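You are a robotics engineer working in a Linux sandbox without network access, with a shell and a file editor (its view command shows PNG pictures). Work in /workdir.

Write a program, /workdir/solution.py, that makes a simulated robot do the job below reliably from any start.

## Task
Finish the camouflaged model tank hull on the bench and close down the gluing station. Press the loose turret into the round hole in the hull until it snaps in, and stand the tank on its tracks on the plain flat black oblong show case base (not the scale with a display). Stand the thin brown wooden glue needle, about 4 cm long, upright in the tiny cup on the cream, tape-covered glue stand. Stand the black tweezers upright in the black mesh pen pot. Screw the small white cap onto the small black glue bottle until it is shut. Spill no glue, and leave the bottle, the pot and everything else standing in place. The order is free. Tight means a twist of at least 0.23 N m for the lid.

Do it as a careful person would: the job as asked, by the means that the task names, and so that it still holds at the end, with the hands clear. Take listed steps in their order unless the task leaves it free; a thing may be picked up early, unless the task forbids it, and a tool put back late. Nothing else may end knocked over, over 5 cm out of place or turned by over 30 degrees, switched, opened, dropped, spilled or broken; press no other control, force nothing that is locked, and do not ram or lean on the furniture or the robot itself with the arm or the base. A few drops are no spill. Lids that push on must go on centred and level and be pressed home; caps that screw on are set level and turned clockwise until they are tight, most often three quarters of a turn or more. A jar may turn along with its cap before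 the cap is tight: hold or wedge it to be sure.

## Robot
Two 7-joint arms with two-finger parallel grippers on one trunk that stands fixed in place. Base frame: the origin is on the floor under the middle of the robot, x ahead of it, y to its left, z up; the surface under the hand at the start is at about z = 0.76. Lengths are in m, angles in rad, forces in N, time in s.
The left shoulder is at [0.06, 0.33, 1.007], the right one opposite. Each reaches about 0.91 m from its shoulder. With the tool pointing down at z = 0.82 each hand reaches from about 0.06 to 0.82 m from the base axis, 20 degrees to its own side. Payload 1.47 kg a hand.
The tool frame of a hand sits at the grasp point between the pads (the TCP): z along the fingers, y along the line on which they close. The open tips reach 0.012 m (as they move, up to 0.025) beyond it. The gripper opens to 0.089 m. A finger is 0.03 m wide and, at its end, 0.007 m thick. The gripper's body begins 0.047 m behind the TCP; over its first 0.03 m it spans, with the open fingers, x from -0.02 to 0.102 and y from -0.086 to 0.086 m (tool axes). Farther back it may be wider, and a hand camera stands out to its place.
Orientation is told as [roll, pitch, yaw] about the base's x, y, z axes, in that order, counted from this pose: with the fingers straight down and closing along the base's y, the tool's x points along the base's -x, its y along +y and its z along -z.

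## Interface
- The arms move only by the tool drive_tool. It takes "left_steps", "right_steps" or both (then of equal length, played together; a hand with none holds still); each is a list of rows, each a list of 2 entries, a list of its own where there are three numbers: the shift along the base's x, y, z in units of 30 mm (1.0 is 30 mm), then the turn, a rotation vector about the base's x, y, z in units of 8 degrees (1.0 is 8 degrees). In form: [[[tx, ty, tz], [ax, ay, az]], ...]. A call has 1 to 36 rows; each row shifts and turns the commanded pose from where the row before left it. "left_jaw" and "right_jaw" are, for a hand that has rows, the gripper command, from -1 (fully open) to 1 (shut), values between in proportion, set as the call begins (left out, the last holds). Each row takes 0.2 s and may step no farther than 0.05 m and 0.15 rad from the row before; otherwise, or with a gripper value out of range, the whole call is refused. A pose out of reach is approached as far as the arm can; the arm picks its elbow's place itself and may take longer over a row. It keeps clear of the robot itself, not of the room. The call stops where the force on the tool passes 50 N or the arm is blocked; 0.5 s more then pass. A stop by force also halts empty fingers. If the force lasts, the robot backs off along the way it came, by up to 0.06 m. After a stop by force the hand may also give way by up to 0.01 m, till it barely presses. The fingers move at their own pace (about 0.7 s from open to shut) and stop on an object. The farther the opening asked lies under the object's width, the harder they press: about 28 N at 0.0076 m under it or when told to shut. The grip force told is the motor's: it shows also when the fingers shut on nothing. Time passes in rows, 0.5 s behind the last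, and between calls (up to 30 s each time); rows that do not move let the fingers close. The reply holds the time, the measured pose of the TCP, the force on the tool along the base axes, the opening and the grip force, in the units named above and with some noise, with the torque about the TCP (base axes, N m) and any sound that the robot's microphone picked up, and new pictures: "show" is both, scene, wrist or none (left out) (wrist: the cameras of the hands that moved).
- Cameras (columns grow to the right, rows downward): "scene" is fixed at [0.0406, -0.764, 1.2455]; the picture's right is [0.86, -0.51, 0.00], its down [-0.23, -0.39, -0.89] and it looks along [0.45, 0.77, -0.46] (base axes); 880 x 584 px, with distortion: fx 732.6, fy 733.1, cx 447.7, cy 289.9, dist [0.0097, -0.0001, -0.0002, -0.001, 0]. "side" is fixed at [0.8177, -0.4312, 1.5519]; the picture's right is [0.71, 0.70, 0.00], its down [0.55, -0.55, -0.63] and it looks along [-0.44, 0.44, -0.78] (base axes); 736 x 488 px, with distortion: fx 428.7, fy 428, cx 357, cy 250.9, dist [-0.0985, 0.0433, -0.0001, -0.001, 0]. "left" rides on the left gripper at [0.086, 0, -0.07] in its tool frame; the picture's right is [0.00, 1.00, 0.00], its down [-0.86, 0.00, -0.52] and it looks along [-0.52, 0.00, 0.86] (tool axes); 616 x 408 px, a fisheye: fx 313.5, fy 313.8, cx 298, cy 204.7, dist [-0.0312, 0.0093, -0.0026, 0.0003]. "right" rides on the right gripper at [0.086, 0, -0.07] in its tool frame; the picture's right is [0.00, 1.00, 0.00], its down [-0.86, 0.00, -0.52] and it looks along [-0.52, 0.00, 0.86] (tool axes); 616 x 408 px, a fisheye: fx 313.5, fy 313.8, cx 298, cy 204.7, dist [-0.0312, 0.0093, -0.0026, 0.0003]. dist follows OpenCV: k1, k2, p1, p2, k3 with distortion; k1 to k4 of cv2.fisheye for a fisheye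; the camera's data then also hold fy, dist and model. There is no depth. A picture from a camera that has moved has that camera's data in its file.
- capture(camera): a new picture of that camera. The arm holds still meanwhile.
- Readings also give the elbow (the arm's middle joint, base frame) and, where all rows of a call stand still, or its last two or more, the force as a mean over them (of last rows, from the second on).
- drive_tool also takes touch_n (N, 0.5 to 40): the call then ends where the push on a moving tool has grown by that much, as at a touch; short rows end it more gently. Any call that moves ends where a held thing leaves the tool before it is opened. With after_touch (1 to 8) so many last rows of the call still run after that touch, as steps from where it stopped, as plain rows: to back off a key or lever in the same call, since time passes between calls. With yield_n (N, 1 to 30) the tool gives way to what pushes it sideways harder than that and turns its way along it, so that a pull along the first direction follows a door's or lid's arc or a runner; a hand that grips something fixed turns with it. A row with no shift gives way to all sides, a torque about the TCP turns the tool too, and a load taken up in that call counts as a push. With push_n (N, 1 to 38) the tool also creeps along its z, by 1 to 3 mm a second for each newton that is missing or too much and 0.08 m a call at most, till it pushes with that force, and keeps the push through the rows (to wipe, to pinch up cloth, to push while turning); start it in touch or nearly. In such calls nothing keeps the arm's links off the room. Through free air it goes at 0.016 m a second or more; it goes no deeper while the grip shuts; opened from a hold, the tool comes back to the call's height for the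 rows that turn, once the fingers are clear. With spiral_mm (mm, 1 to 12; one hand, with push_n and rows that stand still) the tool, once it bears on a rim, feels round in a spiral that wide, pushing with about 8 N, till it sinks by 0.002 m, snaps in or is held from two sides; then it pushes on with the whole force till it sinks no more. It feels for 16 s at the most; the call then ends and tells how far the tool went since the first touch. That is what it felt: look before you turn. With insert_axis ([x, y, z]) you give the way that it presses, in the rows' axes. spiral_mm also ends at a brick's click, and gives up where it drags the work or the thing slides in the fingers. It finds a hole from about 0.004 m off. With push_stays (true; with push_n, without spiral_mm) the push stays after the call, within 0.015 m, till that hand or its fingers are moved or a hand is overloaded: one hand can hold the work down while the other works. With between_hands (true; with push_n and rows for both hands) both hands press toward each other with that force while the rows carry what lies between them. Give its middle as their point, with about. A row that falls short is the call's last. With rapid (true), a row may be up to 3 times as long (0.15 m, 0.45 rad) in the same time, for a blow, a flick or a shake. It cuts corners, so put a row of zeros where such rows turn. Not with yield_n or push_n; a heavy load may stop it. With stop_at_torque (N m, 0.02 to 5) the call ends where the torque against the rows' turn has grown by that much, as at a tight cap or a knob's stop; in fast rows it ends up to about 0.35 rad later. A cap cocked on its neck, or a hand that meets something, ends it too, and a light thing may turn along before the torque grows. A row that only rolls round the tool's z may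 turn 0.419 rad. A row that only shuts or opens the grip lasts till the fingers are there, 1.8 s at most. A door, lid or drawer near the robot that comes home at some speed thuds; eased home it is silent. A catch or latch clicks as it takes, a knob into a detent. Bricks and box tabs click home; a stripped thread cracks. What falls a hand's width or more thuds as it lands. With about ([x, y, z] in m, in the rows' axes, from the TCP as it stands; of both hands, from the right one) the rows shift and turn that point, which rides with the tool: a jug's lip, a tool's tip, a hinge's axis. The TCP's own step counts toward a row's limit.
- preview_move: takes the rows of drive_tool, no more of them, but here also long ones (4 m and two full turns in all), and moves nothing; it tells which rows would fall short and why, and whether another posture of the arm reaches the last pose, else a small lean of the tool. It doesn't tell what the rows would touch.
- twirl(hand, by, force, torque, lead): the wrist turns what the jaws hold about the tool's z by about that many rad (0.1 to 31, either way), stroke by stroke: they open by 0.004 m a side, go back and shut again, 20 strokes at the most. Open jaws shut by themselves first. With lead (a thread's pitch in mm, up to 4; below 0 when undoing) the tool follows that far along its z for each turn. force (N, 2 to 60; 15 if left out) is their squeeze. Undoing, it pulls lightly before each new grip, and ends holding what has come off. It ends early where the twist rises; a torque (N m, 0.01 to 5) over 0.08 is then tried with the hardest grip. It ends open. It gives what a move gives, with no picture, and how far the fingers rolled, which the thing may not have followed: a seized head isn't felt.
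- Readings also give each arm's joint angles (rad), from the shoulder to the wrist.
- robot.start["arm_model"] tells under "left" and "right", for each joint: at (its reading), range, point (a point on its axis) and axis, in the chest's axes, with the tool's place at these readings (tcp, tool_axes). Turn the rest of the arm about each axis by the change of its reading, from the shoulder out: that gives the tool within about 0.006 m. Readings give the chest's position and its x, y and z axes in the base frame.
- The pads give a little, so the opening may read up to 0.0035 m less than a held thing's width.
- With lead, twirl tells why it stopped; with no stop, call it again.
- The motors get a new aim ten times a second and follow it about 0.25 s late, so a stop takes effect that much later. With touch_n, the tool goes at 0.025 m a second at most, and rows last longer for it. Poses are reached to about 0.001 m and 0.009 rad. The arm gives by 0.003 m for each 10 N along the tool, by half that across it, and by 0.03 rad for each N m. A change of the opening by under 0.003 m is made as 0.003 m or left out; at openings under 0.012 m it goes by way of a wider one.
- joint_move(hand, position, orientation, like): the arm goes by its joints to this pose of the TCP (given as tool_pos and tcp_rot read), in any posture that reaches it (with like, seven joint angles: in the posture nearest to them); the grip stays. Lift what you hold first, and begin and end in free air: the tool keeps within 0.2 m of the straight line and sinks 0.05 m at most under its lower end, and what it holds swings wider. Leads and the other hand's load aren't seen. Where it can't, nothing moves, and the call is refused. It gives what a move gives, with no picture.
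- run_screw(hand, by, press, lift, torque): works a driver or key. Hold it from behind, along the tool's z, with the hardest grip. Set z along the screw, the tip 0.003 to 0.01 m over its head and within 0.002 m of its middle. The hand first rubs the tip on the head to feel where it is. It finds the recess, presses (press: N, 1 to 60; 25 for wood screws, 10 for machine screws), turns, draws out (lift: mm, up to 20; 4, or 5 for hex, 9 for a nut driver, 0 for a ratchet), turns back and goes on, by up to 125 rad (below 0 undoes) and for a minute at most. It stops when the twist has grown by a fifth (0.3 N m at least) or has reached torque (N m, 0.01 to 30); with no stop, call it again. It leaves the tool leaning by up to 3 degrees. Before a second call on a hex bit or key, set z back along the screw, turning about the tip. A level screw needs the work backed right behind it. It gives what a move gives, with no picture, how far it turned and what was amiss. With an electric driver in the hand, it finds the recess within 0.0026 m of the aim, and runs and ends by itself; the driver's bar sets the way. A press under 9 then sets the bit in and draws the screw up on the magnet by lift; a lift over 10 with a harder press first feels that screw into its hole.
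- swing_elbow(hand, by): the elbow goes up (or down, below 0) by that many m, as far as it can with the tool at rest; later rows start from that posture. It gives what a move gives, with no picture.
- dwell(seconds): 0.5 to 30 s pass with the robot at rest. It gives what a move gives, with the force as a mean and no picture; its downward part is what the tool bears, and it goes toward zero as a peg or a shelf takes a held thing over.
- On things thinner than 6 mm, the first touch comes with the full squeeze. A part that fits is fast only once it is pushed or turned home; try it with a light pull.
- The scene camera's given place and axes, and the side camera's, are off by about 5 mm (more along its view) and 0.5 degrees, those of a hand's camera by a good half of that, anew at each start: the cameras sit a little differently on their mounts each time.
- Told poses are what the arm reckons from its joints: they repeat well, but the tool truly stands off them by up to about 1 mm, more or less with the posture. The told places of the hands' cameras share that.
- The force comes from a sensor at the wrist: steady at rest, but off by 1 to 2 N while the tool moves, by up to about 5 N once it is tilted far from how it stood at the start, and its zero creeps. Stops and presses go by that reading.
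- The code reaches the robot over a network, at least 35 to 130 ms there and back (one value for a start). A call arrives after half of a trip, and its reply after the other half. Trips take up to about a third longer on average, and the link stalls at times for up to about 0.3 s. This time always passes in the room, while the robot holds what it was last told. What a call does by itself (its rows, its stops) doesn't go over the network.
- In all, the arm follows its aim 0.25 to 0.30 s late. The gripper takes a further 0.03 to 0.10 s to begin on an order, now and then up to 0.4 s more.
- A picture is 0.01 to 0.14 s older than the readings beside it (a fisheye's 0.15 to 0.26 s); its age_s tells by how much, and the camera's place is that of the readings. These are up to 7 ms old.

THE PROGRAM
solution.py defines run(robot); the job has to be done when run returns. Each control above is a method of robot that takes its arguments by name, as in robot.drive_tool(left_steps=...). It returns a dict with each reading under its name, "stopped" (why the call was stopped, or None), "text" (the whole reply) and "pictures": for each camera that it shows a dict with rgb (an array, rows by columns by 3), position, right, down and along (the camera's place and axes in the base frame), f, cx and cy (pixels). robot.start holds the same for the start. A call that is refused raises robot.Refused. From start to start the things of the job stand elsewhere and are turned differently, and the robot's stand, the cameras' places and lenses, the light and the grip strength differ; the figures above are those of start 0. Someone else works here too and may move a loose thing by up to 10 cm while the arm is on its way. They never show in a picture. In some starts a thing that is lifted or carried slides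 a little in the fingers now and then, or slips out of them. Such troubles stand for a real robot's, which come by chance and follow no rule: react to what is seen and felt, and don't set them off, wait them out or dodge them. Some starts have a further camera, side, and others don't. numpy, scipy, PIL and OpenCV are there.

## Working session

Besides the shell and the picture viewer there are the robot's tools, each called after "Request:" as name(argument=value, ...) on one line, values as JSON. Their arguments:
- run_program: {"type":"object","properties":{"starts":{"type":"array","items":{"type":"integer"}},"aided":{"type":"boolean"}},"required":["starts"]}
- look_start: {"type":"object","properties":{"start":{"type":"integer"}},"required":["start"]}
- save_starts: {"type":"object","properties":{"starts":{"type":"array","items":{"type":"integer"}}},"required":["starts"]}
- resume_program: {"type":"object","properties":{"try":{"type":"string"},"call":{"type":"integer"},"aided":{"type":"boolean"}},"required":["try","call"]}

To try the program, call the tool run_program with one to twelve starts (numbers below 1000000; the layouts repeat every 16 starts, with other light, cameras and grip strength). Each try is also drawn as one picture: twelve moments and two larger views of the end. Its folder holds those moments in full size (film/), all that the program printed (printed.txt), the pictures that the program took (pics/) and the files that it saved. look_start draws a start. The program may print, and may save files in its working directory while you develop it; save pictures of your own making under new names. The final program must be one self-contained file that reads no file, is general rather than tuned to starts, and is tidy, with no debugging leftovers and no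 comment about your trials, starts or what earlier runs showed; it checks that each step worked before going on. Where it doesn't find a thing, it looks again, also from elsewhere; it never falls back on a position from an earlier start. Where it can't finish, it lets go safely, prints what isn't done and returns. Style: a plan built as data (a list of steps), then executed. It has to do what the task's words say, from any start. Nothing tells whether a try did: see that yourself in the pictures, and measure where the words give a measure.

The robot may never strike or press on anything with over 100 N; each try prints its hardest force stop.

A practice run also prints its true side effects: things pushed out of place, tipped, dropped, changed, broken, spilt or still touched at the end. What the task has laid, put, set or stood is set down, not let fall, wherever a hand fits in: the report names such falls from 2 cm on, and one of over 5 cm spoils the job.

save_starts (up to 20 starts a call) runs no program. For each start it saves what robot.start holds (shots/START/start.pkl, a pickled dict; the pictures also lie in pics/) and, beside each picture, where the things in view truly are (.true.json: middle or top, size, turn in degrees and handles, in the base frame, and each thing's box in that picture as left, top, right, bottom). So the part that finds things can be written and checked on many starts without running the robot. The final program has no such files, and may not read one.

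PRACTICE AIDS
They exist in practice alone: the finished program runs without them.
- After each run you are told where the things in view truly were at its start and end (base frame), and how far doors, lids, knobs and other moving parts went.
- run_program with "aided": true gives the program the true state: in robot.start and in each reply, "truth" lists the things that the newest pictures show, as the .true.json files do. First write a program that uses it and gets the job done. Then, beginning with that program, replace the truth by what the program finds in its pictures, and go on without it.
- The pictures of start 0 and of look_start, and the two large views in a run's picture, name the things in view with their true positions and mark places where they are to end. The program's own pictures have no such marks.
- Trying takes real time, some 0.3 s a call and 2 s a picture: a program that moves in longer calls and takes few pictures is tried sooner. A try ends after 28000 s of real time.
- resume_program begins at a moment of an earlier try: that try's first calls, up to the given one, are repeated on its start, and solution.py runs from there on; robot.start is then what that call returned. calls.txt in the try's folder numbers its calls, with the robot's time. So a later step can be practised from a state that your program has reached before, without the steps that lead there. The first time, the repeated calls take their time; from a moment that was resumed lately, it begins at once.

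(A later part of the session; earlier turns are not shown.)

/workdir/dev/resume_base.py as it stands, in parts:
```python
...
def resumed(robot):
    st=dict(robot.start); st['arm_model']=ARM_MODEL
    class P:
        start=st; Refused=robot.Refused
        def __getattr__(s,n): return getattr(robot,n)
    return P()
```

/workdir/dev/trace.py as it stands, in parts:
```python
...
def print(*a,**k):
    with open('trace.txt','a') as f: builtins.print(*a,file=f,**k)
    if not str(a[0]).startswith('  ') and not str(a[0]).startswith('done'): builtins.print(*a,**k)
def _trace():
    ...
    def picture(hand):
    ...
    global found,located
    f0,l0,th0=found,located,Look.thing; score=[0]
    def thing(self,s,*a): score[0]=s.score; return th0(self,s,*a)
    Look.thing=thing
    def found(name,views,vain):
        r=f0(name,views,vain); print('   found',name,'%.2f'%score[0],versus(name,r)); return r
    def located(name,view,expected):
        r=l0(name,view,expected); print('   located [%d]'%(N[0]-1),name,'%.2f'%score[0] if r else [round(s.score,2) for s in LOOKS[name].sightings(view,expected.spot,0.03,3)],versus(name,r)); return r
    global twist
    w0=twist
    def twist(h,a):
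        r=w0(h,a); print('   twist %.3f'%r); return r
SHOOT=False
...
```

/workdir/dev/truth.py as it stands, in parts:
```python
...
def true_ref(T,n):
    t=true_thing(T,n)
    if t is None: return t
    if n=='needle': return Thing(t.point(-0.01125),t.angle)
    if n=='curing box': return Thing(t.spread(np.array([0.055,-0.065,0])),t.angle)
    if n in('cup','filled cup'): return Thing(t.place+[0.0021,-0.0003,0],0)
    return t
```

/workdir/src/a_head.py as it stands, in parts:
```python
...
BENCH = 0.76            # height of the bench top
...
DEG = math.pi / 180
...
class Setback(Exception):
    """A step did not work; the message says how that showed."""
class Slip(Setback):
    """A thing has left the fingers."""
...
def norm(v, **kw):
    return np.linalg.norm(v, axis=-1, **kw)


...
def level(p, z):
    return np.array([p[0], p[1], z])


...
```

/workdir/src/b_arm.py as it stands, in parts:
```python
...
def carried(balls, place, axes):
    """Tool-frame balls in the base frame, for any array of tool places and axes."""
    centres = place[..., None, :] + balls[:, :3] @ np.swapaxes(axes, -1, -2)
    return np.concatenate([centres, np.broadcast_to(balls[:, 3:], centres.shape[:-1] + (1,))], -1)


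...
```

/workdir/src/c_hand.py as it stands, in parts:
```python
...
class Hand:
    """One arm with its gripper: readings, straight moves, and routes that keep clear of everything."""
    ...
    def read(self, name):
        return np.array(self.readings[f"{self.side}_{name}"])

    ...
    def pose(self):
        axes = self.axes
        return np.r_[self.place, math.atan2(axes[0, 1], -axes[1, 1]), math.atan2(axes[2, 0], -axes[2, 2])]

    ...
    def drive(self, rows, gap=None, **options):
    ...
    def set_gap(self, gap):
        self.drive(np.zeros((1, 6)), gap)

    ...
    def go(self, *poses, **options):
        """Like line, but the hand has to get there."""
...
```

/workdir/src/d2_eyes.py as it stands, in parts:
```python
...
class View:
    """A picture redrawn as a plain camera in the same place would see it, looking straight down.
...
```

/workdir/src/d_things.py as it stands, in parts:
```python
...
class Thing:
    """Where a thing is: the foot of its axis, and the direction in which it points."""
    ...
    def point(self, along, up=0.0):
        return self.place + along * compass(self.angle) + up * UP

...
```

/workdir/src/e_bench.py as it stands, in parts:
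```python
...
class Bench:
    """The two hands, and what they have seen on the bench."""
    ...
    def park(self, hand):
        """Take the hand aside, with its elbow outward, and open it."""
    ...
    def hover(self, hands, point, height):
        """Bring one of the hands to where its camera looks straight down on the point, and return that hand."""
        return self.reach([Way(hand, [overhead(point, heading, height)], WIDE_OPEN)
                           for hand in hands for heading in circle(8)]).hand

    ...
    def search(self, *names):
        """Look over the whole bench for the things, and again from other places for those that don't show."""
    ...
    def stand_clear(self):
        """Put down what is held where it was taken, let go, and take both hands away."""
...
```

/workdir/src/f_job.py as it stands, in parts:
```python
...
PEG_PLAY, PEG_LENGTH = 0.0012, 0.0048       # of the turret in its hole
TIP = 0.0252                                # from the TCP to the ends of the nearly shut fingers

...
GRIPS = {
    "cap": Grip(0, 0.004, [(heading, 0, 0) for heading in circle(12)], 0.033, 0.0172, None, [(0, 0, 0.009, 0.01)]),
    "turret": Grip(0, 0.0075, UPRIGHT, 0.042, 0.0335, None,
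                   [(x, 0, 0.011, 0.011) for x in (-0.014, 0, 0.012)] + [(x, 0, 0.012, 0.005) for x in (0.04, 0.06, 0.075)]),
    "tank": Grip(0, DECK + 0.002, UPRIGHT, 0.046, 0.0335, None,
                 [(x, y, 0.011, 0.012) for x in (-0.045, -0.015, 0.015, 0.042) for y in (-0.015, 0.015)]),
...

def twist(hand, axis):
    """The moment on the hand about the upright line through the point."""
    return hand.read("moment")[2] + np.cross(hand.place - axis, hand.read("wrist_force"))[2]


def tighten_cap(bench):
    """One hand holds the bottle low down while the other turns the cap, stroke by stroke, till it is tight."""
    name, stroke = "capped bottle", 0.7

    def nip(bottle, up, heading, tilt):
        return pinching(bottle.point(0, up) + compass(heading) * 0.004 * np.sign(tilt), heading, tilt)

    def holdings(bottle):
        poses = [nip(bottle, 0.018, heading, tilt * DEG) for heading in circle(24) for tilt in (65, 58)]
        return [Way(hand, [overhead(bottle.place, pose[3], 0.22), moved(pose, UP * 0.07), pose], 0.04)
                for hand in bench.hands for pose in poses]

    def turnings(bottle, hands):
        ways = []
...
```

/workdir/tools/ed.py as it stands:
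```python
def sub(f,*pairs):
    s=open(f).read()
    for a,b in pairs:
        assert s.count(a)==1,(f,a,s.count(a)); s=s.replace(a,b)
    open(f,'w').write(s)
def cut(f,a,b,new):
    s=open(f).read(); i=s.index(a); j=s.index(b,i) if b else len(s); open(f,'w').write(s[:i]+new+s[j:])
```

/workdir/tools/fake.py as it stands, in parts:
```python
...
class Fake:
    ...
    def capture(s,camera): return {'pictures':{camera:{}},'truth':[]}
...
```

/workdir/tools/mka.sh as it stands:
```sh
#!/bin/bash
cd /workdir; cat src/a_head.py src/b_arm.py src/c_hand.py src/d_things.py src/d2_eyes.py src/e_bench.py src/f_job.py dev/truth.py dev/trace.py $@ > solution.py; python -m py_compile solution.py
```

```bash
cd /workdir; grep -v "reach ()" runs/042_start23/trace.txt | grep -v "^   found" | cut -c1-170 | sed -n '1,200p' | awk '/stand the tweezers/{exit} {print}' | awk '{ if ($1=="twist") {printf "%s ", $2} else print }' | cut -c1-200
```

```text
   reach ('cap',) right [ 0.482  -0.259   0.8561] [90. 31.] ->  cost 0.4 cpu 0.2 t 70
   located [10] cap 1.00 [ 0.4801 -0.2202] 0 err [ 0.1 -0.2] 0.0
   reach ('bottle',) right [ 0.4522 -0.2     0.8261] [90. 31.] ->  cost 0.0 cpu 0.1 t 78
   located [11] bottle 0.98 [ 0.4542 -0.1603] 0 err [ 0.2 -0.3] 0.0
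   reach ('cap',) right [ 0.4801 -0.2582  0.8561] [90. 31.] -> [ 0.4801 -0.2202  0.7892] [90.  0.] cost 0.4 cpu 0.5 t 80
   located [12] cap 1.00 [ 0.4801 -0.2203] 0 err [ 0.1 -0.3] 0.0
   touch False [ 0.4795 -0.2205  0.7885] [90. -0.] aim z 0.7892 F [ 0.3 -0.2  0.2] gap 0.0328
   shut right 0.0171 [ 0.4795 -0.2205  0.7885] [90. -0.] F [ 0.  -0.2  0.3]
   reach ('bottle',) right [ 0.4542 -0.1605  0.8815] [90. -0.] -> [ 0.4542 -0.1605  0.8515] [-105.   -0.] cost 0.0 cpu 0.1 t 89
   touch True [ 0.4584 -0.1609  0.8612] [90. -0.] aim z 0.8435 F [0.3 0.1 0.9] gap 0.0171
   touch True [ 0.4541 -0.1602  0.8518] [90. -0.] aim z 0.8435 F [0.3 0.1 0.1] gap 0.0171
   lift 17.39
   press [ 0.4563 -0.1587  0.8496] [-105.   -1.] F [0.4 0.2 9.5]
      [13 t=110] lens glue bottle: [0.454, -0.16, 0.796] 66.0 -> [0.457, -0.158, 0.796] 56.0 tilt 0
      [13 t=110] lid: [0.48, -0.22, 0.768] -90.0 -> [0.457, -0.158, 0.829] 75.0 tilt 0
   located [13] capped bottle 1.00 [ 0.457  -0.1585] 0 err [ 0.  -0.5] 0.0
done: set the cap on the bottle
   reach ('capped bottle',) left [ 0.4745 -0.1254  0.8761] [240.  31.] -> [ 0.4618 -0.1474  0.8021] [240.  65.] cost 0.0 cpu 10.4 t 135
   located [14] capped bottle 1.00 [ 0.4558 -0.1587] 0 err [-1.2 -0.7] 0.0
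   touch False [ 0.4615 -0.1499  0.8023] [-120.   65.] aim z 0.8021 F [ 1.5  0.5 -0.1] gap 0.0397
   shut left 0.0267 [ 0.4612 -0.1487  0.8023] [-120.   65.] F [ 1.5  0.6 -0.2]
   reach ('capped bottle',) right [ 0.4491 -0.1968  0.9066] [260. -45.] -> [ 0.4532 -0.1608  0.8463] [220. -45.] cost 0.3 cpu 2.5 t 149
   shut right 0.0171 [ 0.4546 -0.1629  0.8461] [-100.  -45.] F [ 3.8 -1.4  2. ]
0.138 0.004    shut right 0.0171 [ 0.4556 -0.1621  0.846 ] [-100.  -45.] F [ 2.4 -1.7  2.9]
0.138 0.397    shut right 0.0171 [ 0.4555 -0.1616  0.8465] [-100.  -45.] F [ 1.8 -1.4  4.6]
0.146 0.332    shut right 0.0177 [ 0.4551 -0.1614  0.8467] [-100.  -45.] F [ 1.5 -0.9  2.1]
0.125 0.322    shut right 0.0177 [ 0.4556 -0.1619  0.8467] [-100.  -45.] F [-0.5  0.   2.6]
0.128 0.343    shut right 0.0177 [ 0.4547 -0.1624  0.8468] [-100.  -45.] F [ 1.2 -0.4  2.2]
0.155 0.383    shut right 0.0177 [ 0.4551 -0.1624  0.8468] [-100.  -45.] F [ 0.5 -0.4  2. ]
0.122 0.363    shut right 0.0177 [ 0.4549 -0.1623  0.8467] [-100.  -45.] F [ 0.1 -0.2  2.4]
0.131 0.353    shut right 0.0177 [ 0.4548 -0.1621  0.8461] [-100.  -45.] F [ 0.9 -0.5  3.2]
0.154 0.353    shut right 0.0177 [ 0.4546 -0.1624  0.8464] [-100.  -45.] F [-0.2 -0.3  2.2]
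0.150 0.383    shut right 0.0177 [ 0.455  -0.1619  0.8463] [-100.  -45.] F [-0.4 -0.4  2.5]
0.109 0.363    shut right 0.0177 [ 0.4548 -0.1627  0.8464] [-100.  -45.] F [ 0.9 -0.2  2.3]
0.154 0.344    shut right 0.0171 [ 0.455  -0.1623  0.8463] [-100.  -45.] F [ 0.3 -0.3  2.4]
0.121 0.333    shut right 0.0171 [ 0.4548 -0.1622  0.8466] [-100.  -45.] F [ 1.7 -0.3  2.3]
0.136 0.283 setback, screw the cap tight: the cap did not get tight
   reach ('capped bottle',) left [ 0.4459 -0.122   0.8761] [285.  31.] -> [ 0.4525 -0.1465  0.8021] [285.  65.] cost 0.0 cpu 9.9 t 277
      [15 t=277] lens glue bottle: [0.457, -0.158, 0.796] 56.0 -> [0.456, -0.152, 0.796] 37.0 tilt 0
      [15 t=277] lid: [0.457, -0.158, 0.829] 75.0 -> [0.456, -0.152, 0.829] -24.0 tilt 0
   located [15] capped bottle 0.99 [ 0.4574 -0.1518] 0 err [1.4 0.2] 0.0
   touch False [ 0.4543 -0.1404  0.802 ] [-75.  65.] aim z 0.8021 F [2.  0.  1.8] gap 0.0403
   shut left 0.0264 [ 0.4544 -0.1404  0.8021] [-75.  65.] F [ 1.8 -0.2  2.2]
   reach ('capped bottle',) right [ 0.4597 -0.1787  0.8881] [275. -35.] -> [ 0.4583 -0.1505  0.8471] [235. -35.] cost 0.0 cpu 2.7 t 291
   shut right 0.0177 [ 0.4569 -0.1504  0.8476] [-85. -35.] F [ 0.7 -0.7  1.9]
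0.079 0.288    shut right 0.0171 [ 0.4566 -0.1502  0.8464] [-85. -35.] F [ 0.6 -0.5  1.5]
0.079 0.281    shut right 0.0171 [ 0.457  -0.1501  0.8467] [-85. -35.] F [-0.6 -0.4  1.7]
0.051 0.319    shut right 0.0171 [ 0.4562 -0.1501  0.8466] [-85. -35.] F [ 1.5 -0.4  1.4]
0.058 0.249    shut right 0.0171 [ 0.4573 -0.1505  0.8473] [-85. -35.] F [-1.3 -0.6  1.7]
0.052 0.309    shut right 0.0171 [ 0.457  -0.1502  0.8469] [-85. -35.] F [ 0.9 -0.5  1.5]
0.049 0.298    shut right 0.0171 [ 0.4573 -0.1506  0.8475] [-85. -35.] F [ 1.3 -0.4  1.3]
0.058 0.299    shut right 0.0171 [ 0.457  -0.1502  0.847 ] [-85. -35.] F [ 0.2 -0.6  1.6]
0.040 0.249    shut right 0.0171 [ 0.4571 -0.1501  0.8469] [-85. -35.] F [ 0.6 -0.4  1.5]
0.039 0.329       [16 t=356] lens glue bottle: [0.456, -0.152, 0.796] 37.0 -> [0.456, -0.149, 0.796] 25.0 tilt 0
      [16 t=356] lid: [0.456, -0.152, 0.829] -24.0 -> [0.456, -0.149, 0.829] -40.0 tilt 0
   located [16] capped bottle 1.00 [ 0.4558 -0.1502] 0 err [-0.2 -1.2] 0.0
done: screw the cap tight
   reach ('tweezers',) right [ 0.1981 -0.0968  0.8261] [315.  31.] ->  cost 0.0 cpu 0.2 t 369
   located [17] tweezers 0.90 [ 0.2257 -0.1207] 82 err [-1.3  1.3] 0.2
   reach ('pot',) left [ 0.5991 -0.1583  0.8711] [315.  31.] ->  cost 0.5 cpu 0.1 t 387
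   located [18] pot 0.99 [ 0.6259 -0.186 ] 0 err [-0.1 -1. ] 0.0
   reach ('tweezers',) left [ 0.2309 -0.0831  0.8261] [262.  31.] -> [ 0.2181 -0.1762  0.7852] [262.   0.] cost 0.0 cpu 0.8 t 394
   located [19] tweezers 0.95 [ 0.2245 -0.1196] 82 err [-2.5  2.4] -0.1
   touch True [ 0.2178 -0.1741  0.7852] [-98.  -0.] aim z 0.7812 F [-0.3 -0.5  0.7] gap 0.0197
   shut left 0.0029 [ 0.2178 -0.174   0.7851] [-98.  -0.] F [ 0.2 -0.4  0. ]
   reach ('pot',) left [ 0.6259 -0.1918  1.0044] [270.  78.] -> [ 0.6259 -0.2028  0.8904] [270.  78.] cost 0.0 cpu 0.2 t 408
   touch True [ 0.6268 -0.2024  0.8897] [-90.  78.] aim z 0.8804 F [ 2.  -0.3  1.6] gap 0.0029
      [20 t=422] black tweezers: [0.227, -0.122, 0.764] 82.0 -> [0.629, -0.212, 0.833] 87.0 tilt 78
   located [20] filled pot 1.00 [ 0.6245 -0.1862] -88 err [-1.5 -0.2] -88.2
```

```bash
cd /workdir; awk '$2>128 && $2<175' runs/042_start23/calls.txt | tr '\n' ';'; echo; grep -c . runs/*/printed.txt 2>/dev/null | tail -3; grep -h "slipped" runs/0*/printed.txt | sed 's/.*: //' | sort | uniq -c; grep -l slipped runs/0*/printed.txt | tr '\n' ' '; grep -h "twist" runs/03[5-9]*/trace.txt runs/04*/trace.txt | awk '{printf "%s ", $2}' | cut -c1-1500
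```

```text
73 128.7 s drive_tool;74 130.1 s joint_move;75 132.4 s joint_move;76 134.6 s drive_tool;77 134.7 s capture;78 136.0 s drive_tool;79 138.4 s drive_tool;80 140.4 s drive_tool;81 141.4 s drive_tool;82 142.7 s drive_tool;83 145.2 s preview_move;84 148.8 s drive_tool;85 149.8 s drive_tool;86 151.1 s drive_tool;87 155.7 s drive_tool;88 156.7 s drive_tool;89 158.5 s drive_tool;90 159.9 s drive_tool;91 165.9 s drive_tool;92 167.5 s drive_tool;93 168.5 s drive_tool;94 171.2 s drive_tool;95 172.4 s drive_tool;96 173.5 s drive_tool;
runs/042_start23/printed.txt:1
runs/042_start25/printed.txt:13
runs/042_start29/printed.txt:3
      3 the needle slipped out of the fingers
      5 the tank slipped out of the fingers
      2 the turret slipped out of the fingers
      3 the tweezers slipped out of the fingers
runs/031_start6/printed.txt runs/037_start21/printed.txt runs/037_start22/printed.txt runs/037_start25/printed.txt runs/041_start26/printed.txt runs/041_start27/printed.txt runs/042_start22/printed.txt runs/042_start25/printed.txt runs/042_start29/printed.txt 0.014 0.303 0.042 0.296 -0.049 0.29 0.009 0.31 -0.017 0.329 0.03 0.331 -0.003 0.27 0.291 -0.018 0.308 0.066 0.363 0.004 0.312 0.017 0.288 -0.016 0.33 0.031 0.065 0.030 0.334 0.240 -0.049 0.229 0.338 0.265 0.441 0.203 0.463 0.227 0.573 -0.149 -0.316 -0.129 0.030 -0.157 0.107 -0.139 0.095 -0.167 0.135 -0.017 0.030 -0.015 0.251 -0.007 0.357 -0.005 0.029 0.046 0.376 0.048 0.022 0.056 0.386 0.020 0.013 0.041 0.331 0.138 0.004 0.138 0.397 0.146 0.332 0.125 0.322 0.128 0.343 0.155 0.383 0.122 0.363 0.131 0.353 0.154 0.353 0.150 0.383 0.109 0.363 0.154 0.344 0.121 0.333 0.136 0.283 0.079 0.288 0.079 0.281 0.051 0.319 0.058 0.249 0.052 0.309 0.049 0.298 0.058 0.299 0.040 0.249 0.039 0.329 0.070 0.067 0.039 0.322 -0.131 -0.192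 -0.134 0.136 -0.087 0.249 
```

```bash
cd /workdir; cat > /tmp/x.py <<'E'
def run(robot):
    P=builtins.print; np.set_printoptions(precision=3,suppress=True,linewidth=200)
    b=Bench(resumed(robot)); holder,hand=b.hands
    axis=np.array([0.4558,-0.1587,0.828]); first=hand.pose; stroke=0.7
    def show(t):
        r=hand.drive(np.zeros((3,6)))
        P(t,'M',hand.read('moment'),'F',hand.read('wrist_force'),'tw %.3f'%twist(hand,axis),'| holder M',holder.read('moment'),'F',holder.read('wrist_force'),'tw %.3f'%twist(holder,axis),'gap',hand.gap,'hd %.1f'%(hand.pose[3]/DEG),hand.read('gripper_force'),holder.read('gripper_force'))
    P([k for k in hand.readings if 'right' in k])
    for i in range(3): show('open')
    for k in range(4):
        hand.set_gap(0); show('shut'); show('shut')
        for j in range(5):
            r=hand.drive([[0,0,0,0,0,-stroke/20]]*4,about=(axis-hand.place).tolist(),stop_at_torque=0.4)
            show('turn %s'%(r['stopped'] or '')[:30])
        hand.set_gap(0.028); show('open end')
        hand.go(first); show('open first')
E
tools/mka.sh dev/resume_base.py /tmp/x.py
```

```text
(no output)
```

Request:
resume_program(try="runs/042_start23", call=85)

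```text
start 23: the program ran to its end; ended at 242 s after 71 calls; force stops 0; side effects: glue bottle is still touched; picture: runs/043_start23/film.png
truly, at the start (base frame, m): model tank hull middle [0.371, 0.128, 0.771], turned 101.0 degrees; case top [0.282, 0.242, 0.772], turned 84.0 degrees; glue needle middle [0.273, 0.125, 0.762], turned -90.0 degrees; glue cup top [0.331, -0.041, 0.779], turned -90.0 degrees; black tweezers middle [0.227, -0.122, 0.764], turned 82.0 degrees; pen pot top [0.626, -0.185, 0.764], turned -172.0 degrees; lens glue bottle middle [0.454, -0.16, 0.796], turned 66.0 degrees; curing box power switch middle [0.495, -0.365, 0.866], turned to 8.0 degrees (shut 8.0, open -8.0); lid middle [0.48, -0.22, 0.768], turned -90.0 degrees; used foil sheet middle [0.36, -0.212, 0.76], its own corners [[0.309, -0.193, 0.76], [0.323, -0.251, 0.76], [0.41, -0.231, 0.76], [0.397, -0.172, 0.76]], 100% lying open; holographic foil sheet middle [0.345, -0.141, 0.76], its own corners [[0.282, -0.115, 0.76], [0.299, -0.192, 0.765], [0.408, -0.168, 0.76], [0.391, -0.09, 0.76]], 100% lying open; model road wheel middle [0.384, -0.08, 0.766], turned 83.0 degrees; model hatch middle [0.37, -0.079, 0.765], turned 3.0 degrees; model hatch middle [0.375, -0.071, 0.765], turned -7.0 degrees; small parts tin middle [0.38, -0.066, 0.769], turned -90.0 degrees; model road wheel middle [0.396, -0.058, 0.766], turned 87.0 degrees
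truly, at the end (base frame, m): model tank hull middle [0.371, 0.128, 0.771], turned 101.0 degrees; case top [0.282, 0.242, 0.772], turned 84.0 degrees; glue needle middle [0.273, 0.125, 0.762], turned -90.0 degrees; glue cup top [0.331, -0.041, 0.779], turned -90.0 degrees; black tweezers middle [0.227, -0.122, 0.764], turned 82.0 degrees; pen pot top [0.626, -0.185, 0.764], turned -172.0 degrees; lens glue bottle middle [0.453, -0.155, 0.797], turned 39.0 degrees; lid middle [0.453, -0.155, 0.828], turned -27.0 degrees; small parts tin middle [0.38, -0.066, 0.769], turned -90.0 degrees; holographic foil sheet middle [0.345, -0.141, 0.76], its own corners [[0.282, -0.115, 0.76], [0.299, -0.192, 0.765], [0.408, -0.168, 0.76], [0.391, -0.09, 0.76]], 100% lying open; used foil sheet middle [0.36, -0.212, 0.76], its own corners [[0.309, -0.193, 0.76], [0.323, -0.251, 0.76], [0.41, -0.231, 0.76], [0.397, -0.172, 0.76]], 100% lying open; foil snippet middle [0.415, -0.012, 0.76], its own corners [[0.405, -0.008, 0.76], [0.407, -0.02, 0.76], [0.425, -0.016, 0.76], [0.423, -0.004, 0.76]], 100% lying open; magnifying glass middle [0.56, -0.025, 0.769], turned -78.0 degrees; rolled tape scrap middle [0.362, -0.034, 0.762], turned 7.0 degrees; foil offcut middle [0.458, 0.001, 0.76], its own corners [[0.43, 0.041, 0.76], [0.439, -0.043, 0.76], [0.483, -0.039, 0.76], [0.485, 0.047, 0.76]], 100% lying open; foil snippet middle [0.416, 0.008, 0.76], its own corners [[0.408, 0.017, 0.76], [0.406, 0.001, 0.76], [0.424, -0.001, 0.76], [0.426, 0.015, 0.76]], 100% lying open
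truly, parts that move: curing box power switch turns from 8 (shut) to -8 (open) degrees: 8 at the start, 8 to 8 on the way, 8 at the end; curing box start button slides from 0 (shut) to 4 (open) mm: -0 at the start, -0 to -0 on the way, -0 at the end; curing box drawer slides from 0 (shut) to 150 (open) mm: 0 at the start, 0 to 0 on the way, 0 at the end; zero button slides from 0 (shut) to 4 (open) mm: -0 at the start, -0 to -0 on the way, -0 at the end; count button slides from 0 (shut) to 5 (open) mm: -0 at the start, -0 to -0 on the way, -0 at the end; fume fan switch turns from 8 (shut) to -8 (open) degrees: 8 at the start, 8 to 8 on the way, 8 at the end; fan rotor turns from 0 (shut) to 360 (open) degrees: 0 at the start, 0 to 0 on the way, 0 at the end
row 4 (right hand): M [-0.19  0.16  0.21] F [ 1.6 -0.4  2.1] tw 0.216 | holder M [-0.1   0.13 -0.22] F [ 1.   0.9 -0.5] tw -0.225 gap 0.0171 hd -106.1 28.0 27.7
turn  M [-0.11  0.19  0.43] F [1.3 1.9 2.3] tw 0.429 | holder M [-0.06  0.15 -0.44] F [ 1.2 -1.6 -0.5] tw -0.458 gap 0.0171 hd -113.6 28.5 27.0
turn  M [-0.16  0.24  0.49] F [0.7 2.1 3. ] tw 0.486 | holder M [-0.04  0.13 -0.51] F [ 1.8 -1.5 -0.6] tw -0.533 gap 0.0171 hd -121.7 28.1 27.8
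turn  M [-0.22  0.26  0.48] F [-0.5  1.9  2.7] tw 0.472 | holder M [-0.02  0.15 -0.55] F [ 2.7 -0.7 -0.5] tw -0.579 gap 0.0171 hd -129.6 28.0 27.9
turn  M [-0.15  0.27  0.39] F [-1.6  2.5  2.4] tw 0.379 | holder M [-0.05  0.19 -0.49] F [ 3.8 -1.3 -0.5] tw -0.532 gap 0.0177 hd -137.8 27.8 27.6
open end M [-0.22  0.26  0.  ] F [0.6 0.5 2.4] tw 0.000 | holder M [-0.07  0.11 -0.15] F [ 1.6  0.7 -0.4] tw -0.162 gap 0.0275 hd -138.2 0.1 27.3
open first M [-0.16  0.19  0.13] F [ 1.3 -0.5  2.1] tw 0.136 | holder M [-0.09  0.12 -0.13] F [ 1.5  0.7 -0.5] tw -0.141 gap 0.0275 hd -99.9 0.1 28.0
shut M [-0.18  0.14  0.11] F [ 3.6 -1.2  2.1] tw 0.127 | holder M [-0.1   0.05 -0.15] F [-1.   1.4 -0.4] tw -0.135 gap 0.0171 hd -100.0 27.4 28.2
shut M [-0.19  0.14  0.1 ] F [ 3.6 -1.1  2. ] tw 0.116 | holder M [-0.09  0.05 -0.16] F [-0.9  1.4 -0.4] tw -0.146 gap 0.0171 hd -100.0 27.8 27.8
turn stopped in row 3 (right hand): M [-0.2   0.22  0.15] F [1.6 0.  2.2] tw 0.156 | holder M [-0.07  0.11 -0.16] F [ 1.4  0.7 -0.6] tw -0.172 gap 0.0171 hd -103.2 27.8 27.7
turn stopped in row 3 (right hand): M [-0.21  0.2   0.14] F [ 1.8 -0.1  2.1] tw 0.146 | holder M [-0.05  0.09 -0.17] F [ 1.   0.6 -0.4] tw -0.178 gap 0.0171 hd -105.6 28.0 27.6
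turn stopped in row 4 (right hand): M [-0.24  0.23  0.05] F [1.4 0.1 2.2] tw 0.053 | holder M [-0.06  0.1  -0.05] F [ 1.3  0.6 -0.5] tw -0.062 gap 0.0171 hd -108.1 27.9 27.9
turn stopped in row 4 (right hand): M [-0.19  0.23 -0.16] F [1.4 0.5 2.1] tw -0.159 | holder M [-0.07  0.12  0.15] F [ 1.3  0.1 -0.5] tw 0.137 gap 0.0177 hd -110.9 28.2 28.4
turn stopped in row 4 (right hand): M [-0.18  0.24  0.19] F [1.3 0.1 1.9] tw 0.191 | holder M [-0.11  0.14 -0.19] F [ 1.5  0.7 -0.7] tw -0.204 gap 0.0177 hd -117.2 28.4 27.9
open end M [-0.2   0.23  0.09] F [1.2 0.1 2.1] tw 0.091 | holder M [-0.1   0.15 -0.13] F [ 1.6  0.8 -0.6] tw -0.145 gap 0.0284 hd -117.2 0.1 27.7
open first M [-0.2   0.16  0.09] F [ 0.5 -2.3  3.5] tw 0.096 | holder M [-0.13  0.17 -0.05] F [ 2.3  2.9 -0.7] tw -0.068 gap 0.0284 hd -99.5 0.0 28.8
```

```bash
cd /workdir; cut -c1-200 runs/043_start23/printed.txt | head -26
```

```text
['right_tool_pos', 'right_tcp_rot', 'right_wrist_force', 'right_moment', 'right_finger_gap', 'right_gripper_force', 'right_joint angles', 'right_elbow', "right joints allow a turn about the tool's z o
open M [-0.19  0.19  0.13] F [ 1.3 -0.7  2.3] tw 0.136 | holder M [-0.08  0.11 -0.12] F [ 1.5  1.  -0.4] tw -0.129 gap 0.0275 hd -99.7 0.1 28.0
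open M [-0.17  0.2   0.14] F [ 1.4 -0.7  2.3] tw 0.146 | holder M [-0.08  0.11 -0.13] F [ 1.6  1.  -0.4] tw -0.140 gap 0.0275 hd -99.7 0.0 28.4
open M [-0.18  0.2   0.14] F [ 1.4 -0.7  2.4] tw 0.146 | holder M [-0.08  0.12 -0.14] F [ 1.7  1.  -0.4] tw -0.151 gap 0.0275 hd -99.7 0.1 28.1
shut M [-0.19  0.15  0.12] F [ 3.9 -1.4  3.6] tw 0.138 | holder M [-0.1   0.06 -0.14] F [-0.9  1.6 -0.1] tw -0.123 gap 0.0171 hd -99.8 27.6 28.1
shut M [-0.2   0.15  0.12] F [ 3.9 -1.4  3.7] tw 0.138 | holder M [-0.1   0.07 -0.16] F [-0.9  1.6 -0.2] tw -0.143 gap 0.0171 hd -99.8 28.2 28.4
turn  M [-0.2   0.14  0.11] F [ 4.2 -1.3  2.1] tw 0.128 | holder M [-0.11  0.05 -0.19] F [-1.3  1.7  0. ] tw -0.169 gap 0.0171 hd -107.8 27.9 27.6
turn  M [-0.23  0.15  0.08] F [ 3.7 -1.2  2.1] tw 0.095 | holder M [-0.07  0.07 -0.19] F [-1.2  1.7  0.3] tw -0.168 gap 0.0171 hd -116.1 27.7 28.7
turn  M [-0.25  0.21  0.08] F [ 3.8 -0.9  2.1] tw 0.093 | holder M [-0.08  0.05 -0.19] F [-1.   1.5  0.2] tw -0.172 gap 0.0171 hd -123.8 28.1 28.0
turn  M [-0.26  0.25  0.02] F [3.3 0.3 2.4] tw 0.028 | holder M [-0.06  0.04 -0.15] F [-1.   0.7  0.2] tw -0.137 gap 0.0171 hd -131.8 28.3 28.2
turn  M [-0.2   0.26  0.01] F [1.5 0.1 2.2] tw 0.012 | holder M [-0.11  0.09 -0.16] F [ 0.8  1.3 -0.4] tw -0.160 gap 0.0171 hd -140.0 27.9 27.6
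open end M [-0.21  0.29  0.  ] F [0.8 0.5 2.3] tw -0.000 | holder M [-0.1   0.13 -0.16] F [ 1.8  0.6 -0.6] tw -0.174 gap 0.0284 hd -140.0 0.0 28.2
open first M [-0.21  0.18  0.13] F [ 1.3 -0.5  2.6] tw 0.136 | holder M [-0.07  0.11 -0.13] F [ 1.6  1.  -0.4] tw -0.139 gap 0.0284 hd -99.8 0.0 27.9
shut M [-0.22  0.13  0.12] F [ 3.7 -1.2  2. ] tw 0.139 | holder M [-0.11  0.06 -0.15] F [-1.   1.6  0. ] tw -0.132 gap 0.0171 hd -99.9 28.7 27.9
shut M [-0.23  0.13  0.12] F [ 3.7 -1.   2. ] tw 0.139 | holder M [-0.09  0.06 -0.15] F [-1.   1.5  0.1] tw -0.133 gap 0.0171 hd -99.9 28.2 28.4
turn  M [-0.23  0.12  0.1 ] F [ 3.5 -1.5  2.2] tw 0.116 | holder M [-0.18  0.11 -0.18] F [-0.8  2.2  0.3] tw -0.160 gap 0.0171 hd -107.4 27.7 27.4
turn  M [-0.23  0.17  0.09] F [ 3.8 -1.6  2.3] tw 0.107 | holder M [-0.17  0.07 -0.16] F [-1.3  2.5  0.2] tw -0.133 gap 0.0171 hd -115.7 28.4 27.8
turn  M [-0.23  0.18  0.19] F [ 2.1 -0.8  2.5] tw 0.199 | holder M [-0.15  0.15 -0.3 ] F [ 0.5  1.8 -0.3] tw -0.294 gap 0.0171 hd -123.3 27.7 27.8
turn  M [-0.24  0.21  0.28] F [ 1.7 -0.5  2.3] tw 0.286 | holder M [-0.15  0.16 -0.41] F [ 0.7  1.9 -0.2] tw -0.406 gap 0.0171 hd -131.3 28.2 27.9
turn  M [-0.25  0.22  0.35] F [ 1.4 -1.5  2.6] tw 0.358 | holder M [-0.15  0.13 -0.52] F [ 0.8  3.1 -0.5] tw -0.510 gap 0.0171 hd -139.2 28.2 28.4
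open end M [-0.19  0.28  0.  ] F [-0.2  0.6  3. ] tw -0.003 | holder M [-0.11  0.12 -0.13] F [ 2.2  0.8 -0.6] tw -0.146 gap 0.0275 hd -139.8 0.7 28.1
open first M [-0.16  0.17  0.12] F [ 1.2 -0.5  2. ] tw 0.126 | holder M [-0.1   0.12 -0.13] F [ 1.5  0.6 -0.5] tw -0.141 gap 0.0275 hd -99.7 0.0 28.2
shut M [-0.19  0.11  0.1 ] F [ 3.7 -1.1  2.1] tw 0.117 | holder M [-0.13  0.11 -0.16] F [-0.9  1.5 -0.1] tw -0.144 gap 0.0171 hd -99.8 28.0 27.9
shut M [-0.17  0.09  0.08] F [ 3.5 -1.2  2. ] tw 0.096 | holder M [-0.12  0.11 -0.16] F [-0.9  1.5 -0.1] tw -0.144 gap 0.0171 hd -99.8 27.7 28.3
turn stopped in row 4 (right hand): M [-0.19  0.16  0.21] F [ 1.6 -0.4  2.1] tw 0.216 | holder M [-0.1   0.13 -0.22] F [ 1.   0.9 -0.5] tw -0.225 gap 0.0171 hd -106.1 28.0 27.7
turn  M [-0.11  0.19  0.43] F [1.3 1.9 2.3] tw 0.429 | holder M [-0.06  0.15 -0.44] F [ 1.2 -1.6 -0.5] tw -0.458 gap 0.0171 hd -113.6 28.5 27.0
```

```bash
cd /workdir; for r in 042_start22 042_start29; do grep -v "reach ()" runs/$r/trace.txt | grep -B3 -A7 "slipped" | cut -c1-170; echo ======; done; grep -B4 -A3 "end of its reach" runs/042_start29/trace.txt | cut -c1-200
```

```text
   touch True [ 0.2696 -0.1249  0.7854] [-98.   0.] aim z 0.7812 F [ 0.1 -0.1  0.3] gap 0.0196
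   shut right 0.0029 [ 0.2696 -0.125   0.7853] [-98.   0.] F [ 0.1 -0.1  0.2]
   reach ('pot',) right [ 0.6896 -0.1778  1.0042] [300.  78.] -> [ 0.6951 -0.1873  0.8902] [300.  78.] cost 0.0 cpu 0.2 t 229
setback, stand the tweezers in the pen pot: the tweezers slipped out of the fingers
      [19 t=246] black tweezers: [0.277, -0.072, 0.764] 82.0 -> [0.704, -0.191, 0.829] 131.0 tilt 89
   located [19] filled pot 0.92 [ 0.6874 -0.1727] -47 err [0.4 0.3] -47.2
done: stand the tweezers in the pen pot
   reach ('needle',) left [0.338  0.2028 0.8261] [225.  31.] ->  cost 0.0 cpu 0.2 t 254
   located [20] needle 0.89 [0.3121 0.1752] 1 err [0.3 0.2] 0.6
   reach ('cup',) right [0.3527 0.0354 0.8451] [315.  31.] ->  cost 0.0 cpu 0.1 t 263
   located [21] cup 0.99 [0.383  0.0088] 0 err [-0.1  0.1] 0.0
--
   located [22] needle 1.00 [0.3116 0.1755] 0 err [-0.1  0.5] 0.0
   touch True [0.2994 0.175  0.7866] [ 0. 57.] aim z 0.7821 F [-1.6  0.5  1.2] gap 0.0128
   shut right 0.0035 [0.2999 0.1753 0.7862] [-0. 57.] F [-1.6 -0.8  6.4]
setback, stand the needle in the glue cup: the needle slipped out of the fingers
      [23 t=292] glue needle: [0.323, 0.175, 0.762] -90.0 -> [0.433, 0.177, 0.762] -92.0 tilt 90
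   located [23] filled cup [0.57, 0.36, 0.36] None
   located [24] filled cup [0.64, 0.4, 0.4] None
   located [25] filled cup [0.48, 0.45, 0.39] None
setback, stand the needle in the glue cup: no filled cup is to be seen
   found needle 0.80 [0.4199 0.1779] -2 err [-1.9  0.5] 0.4
   reach ('needle',) left [0.4199 0.2159 0.8261] [270.  31.] ->  cost 0.0 cpu 0.2 t 357
======
   located [35] tank 0.98 [0.3952 0.1436] 92 err [-0.7  0.1] -0.3
   touch False [0.3955 0.143  0.8093] [-89.   0.] aim z 0.8092 F [-0.5 -0.9  0.7] gap 0.046
   shut left 0.0356 [0.3955 0.1432 0.8092] [-88.  -0.] F [-0.2 -1.   0.8]
setback, stand the tank on the show case base: the tank slipped out of the fingers
      [36 t=507] model tank hull: [0.396, 0.14, 0.771] -178.0 -> [0.371, 0.176, 0.771] 153.0 tilt 0
      [36 t=507] model turret: [0.397, 0.17, 0.784] 176.0 -> [0.387, 0.202, 0.784] 148.0 tilt 0
   located [36] tank on its base [] None
   located [37] tank on its base [] None
   located [38] tank on its base [] None
setback, stand the tank on the show case base: no tank on its base is to be seen
   found tank 0.99 [0.3783 0.1807] 62 err [5.7 1.6] -0.8
======
   located [17] pot 1.00 [ 0.6362 -0.1983] 0 err [1.2 0.7] 0.0
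   posture off [ 0.84 -0.25  0.39  3.02  2.07 -0.5  -0.75] [ 0.03 -0.44  1.    2.9   2.69 -0.31 -1.53]
   reach ('tweezers',) right [ 0.2812 -0.2475  0.8261] [-10.  31.] -> [ 0.2662 -0.2449  0.7891] [-10.  25.] cost 0.0 cpu 0.5 t 215
   located [18] tweezers 0.92 [ 0.3189 -0.2535] -9 err [-0.1  2.5] 0.6
setback, stand the tweezers in the pen pot: the right arm was at the end of its reach
   reach () right [ 0.3  -0.44  1.12] [315.  31.] ->  cost 0.0 cpu 0.1 t 225
   reach ('tweezers',) right [ 0.292  -0.2266  0.8261] [315.  31.] ->  cost 0.0 cpu 0.2 t 230
   located [19] tweezers 0.88 [ 0.3201 -0.2538] -10 err [1.1 2.2] 0.4
```

```bash
cd /workdir; cat tools/ed.py; python - <<'E'
import sys; sys.path.insert(0,'tools')
from ed import *
cut('src/f_job.py','def twist(hand, axis):','def tighten_cap(bench):','''def twist(hand, axis):
    """The clockwise moment on the hand about the upright line through the point."""
    return -hand.read("moment")[2] - np.cross(hand.place - axis, hand.read("wrist_force"))[2]


def wrench(hand, axis, stroke):
    """Take hold of the cap and turn it through the stroke; tells whether the other hand felt it get tight."""
    hand.set_gap(0)
    if abs(hand.gap - GRIPS["cap"].width) > 0.002:
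        raise Setback("the hand did not get hold of the cap")
    for _ in range(6):
        hand.drive([[0, 0, 0, 0, 0, -stroke / 24]] * 4, about=(axis - hand.place).tolist())
        if twist(hand.other, axis) - slack > TIGHT:
            return True
    return False


''')
E
git status 2>/dev/null | head -1; sed -n '/def tighten_cap/,/^def set_turret/p' src/f_job.py | tail -32
```

```text
def sub(f,*pairs):
    s=open(f).read()
    for a,b in pairs:
        assert s.count(a)==1,(f,a,s.count(a)); s=s.replace(a,b)
    open(f,'w').write(s)
def cut(f,a,b,new):
    s=open(f).read(); i=s.index(a); j=s.index(b,i) if b else len(s); open(f,'w').write(s[:i]+new+s[j:])
    holder.set_gap(0)
    if abs(holder.gap - 0.0265) > 0.003:
        raise Setback("the hand did not get hold of the bottle")
    hand.set_gap(0.028)
    back, first, _ = bench.reach(turnings(bottle, [hand]), name).poses
    axis = bottle.point(0, 0.068)
    hand.go(first)
    for _ in range(14):
        hand.set_gap(0)
        if abs(hand.gap - GRIPS["cap"].width) > 0.002:
            tight = False
            hand.set_gap(0.028)
            break
        slack = twist(hand, axis)
        stopped = hand.drive([[0, 0, 0, 0, 0, -stroke / 20]] * 20, about=(axis - hand.place).tolist(),
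                             stop_at_torque=0.3)["stopped"]
        if stopped:
            hand.drive([[0, 0, 0, 0, 0, -0.012]] * 3 + [[0] * 6] * 2, about=(axis - hand.place).tolist())
        tight = twist(hand, axis) - slack > 0.27
        hand.set_gap(0.028)
        hand.go(first)
        if tight:
            break
    hand.go(back)
    bench.park(hand)
    if not tight:
        raise Setback("the cap did not get tight")
    release(holder, 0.04)
    return bottle


def set_turret(bench):
```

```bash
cd /workdir; python - <<'E'
import sys; sys.path.insert(0,'tools')
from ed import *
cut('src/f_job.py','def wrench(hand, axis, stroke):','def tighten_cap(bench):','''def wrench(hand, first, axis, stroke):
    """Turn the cap in strokes from the first pose; tells whether the hand on the bottle came to feel it tight."""
    for _ in range(12):
        hand.go(first)
        slack = twist(hand.other, axis)
        hand.set_gap(0)
        if abs(hand.gap - GRIPS["cap"].width) > 0.002:
            return False
        for _ in range(6):
            hand.drive([[0, 0, 0, 0, 0, -stroke / 24]] * 4, about=(axis - hand.place).tolist())
            if twist(hand.other, axis) - slack > TIGHT:
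                return True
        hand.set_gap(0.028)
    return False


''')
cut('src/f_job.py','    axis = bottle.point(0, 0.068)\n','    bench.park(hand)\n    if not tight','''    tight = wrench(hand, first, bottle.point(0, 0.068), stroke)
    hand.set_gap(0.028)
    hand.go(first, back)
''')
sub('src/f_job.py',('TIP = 0.0252 ','TIGHT = 0.29                                # N m; the cap needs 0.23\nTIP = 0.0252 '))
E
cat > dev/drops.py <<'E'

# ---- development: let things go on purpose to see how they come to rest
import random
ARM=[None]
def _drops():
    t0=Hand.travel
    def travel(self,room,route):
        if self.hold and ARM[0]==self.hold.name and not route.by_joints:
            ARM[0]=None
            keys=np.array(route.keys[:4]); d=np.r_[0,np.cumsum(norm(np.diff(keys[:,:3],axis=0))+0.2*norm(np.diff(keys[:,3:],axis=0))+1e-6)]
            s=random.uniform(0.1,0.95)*d[-1]; p=np.array([np.interp(s,d,keys[:,i]) for i in range(5)])
            self.go(*[k for k,x in zip(keys[1:],d[1:]) if x<s],p)
            print('DROP',self.hold.name,np.round(p[:3],3),np.round(p[3:]/DEG),'share %.2f'%(s/d[-1]),'low %.3f'%(carried(self.hold.balls,self.place,self.axes)[:,2].min()-BENCH)); ARM.append(p)
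            h=self.hold; self.hold=None; self.set_gap(self.gap+0.006); self.drive(np.zeros((3,6))); self.hold=h; self.set_gap(0)
            raise Slip('stuck')
        return t0(self,room,route)
    Hand.travel=travel
_drops()
E
cat > /tmp/x.py <<'E'
TN={'cap':'lid','tweezers':'black tweezers','needle':'glue needle','turret':'model turret','tank':'model tank hull'}
def run(robot):
    bench=Bench(robot); random.seed(int(robot.start['left_tool_pos'][0]*1e4))
    bench.search("curing box", "bottle", "pot", "case", "hull", "cup", "turret", "cap", "tweezers", "needle")
    def TT(p): return {t['name']+('' if 'centre' in t else '^'):t for t in p['state']['truth'] or []}
    def drop(name,step,n):
        for k in range(n):
            ARM[0]=name
            try: step(bench); return True
            except Slip: pass
            except Setback as e: print('setback',e); bench.stand_clear(); return
            bench.stand_clear()
            try:
                hand=bench.hover(bench.hands,level(ARM[-1],BENCH),0.32); T=TT(hand.picture())
                if TN[name] not in T:
                    for c in('scene',): T={t['name']+('' if 'centre' in t else '^'):t for t in robot.capture(camera=c)['truth']}
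                if TN[name] not in T: print('LOST',name); bench.stand_clear(); return
                t=T[TN[name]]; print('REST',name,{k:v for k,v in t.items() if k not in('name','box','handles')})
                hand=bench.hover([hand],level(t['centre'],BENCH),0.17); pic=hand.picture()
                th=true_ref(TT(pic),name)
                seen=located(name,View(pic,bench.mounts[hand]),th or Thing(level(t['centre'],BENCH)))
            except Setback as e: print('setback',e); seen=None
            bench.stand_clear()
            if not seen or not th: return
            bench.things[name]=seen
    drop('cap',set_cap,3); drop('tweezers',stand_tweezers,3); drop('needle',stand_needle,2); drop('turret',set_turret,4)
E
sed -i 's/^    global twist/    global twist\n    return/' dev/trace.py; python - <<'E'
s=open('/workdir/dev/trace.py').read().replace("    global twist\n    return\n","    global twist\n").replace("r=w0(h,a); print('   twist %.3f'%r)","r=w0(h,a); print('   twist %.3f'%r)")
open('/workdir/dev/trace.py','w').write(s)
E
tools/mka.sh dev/drops.py /tmp/x.py
```

```text
(no output)
```

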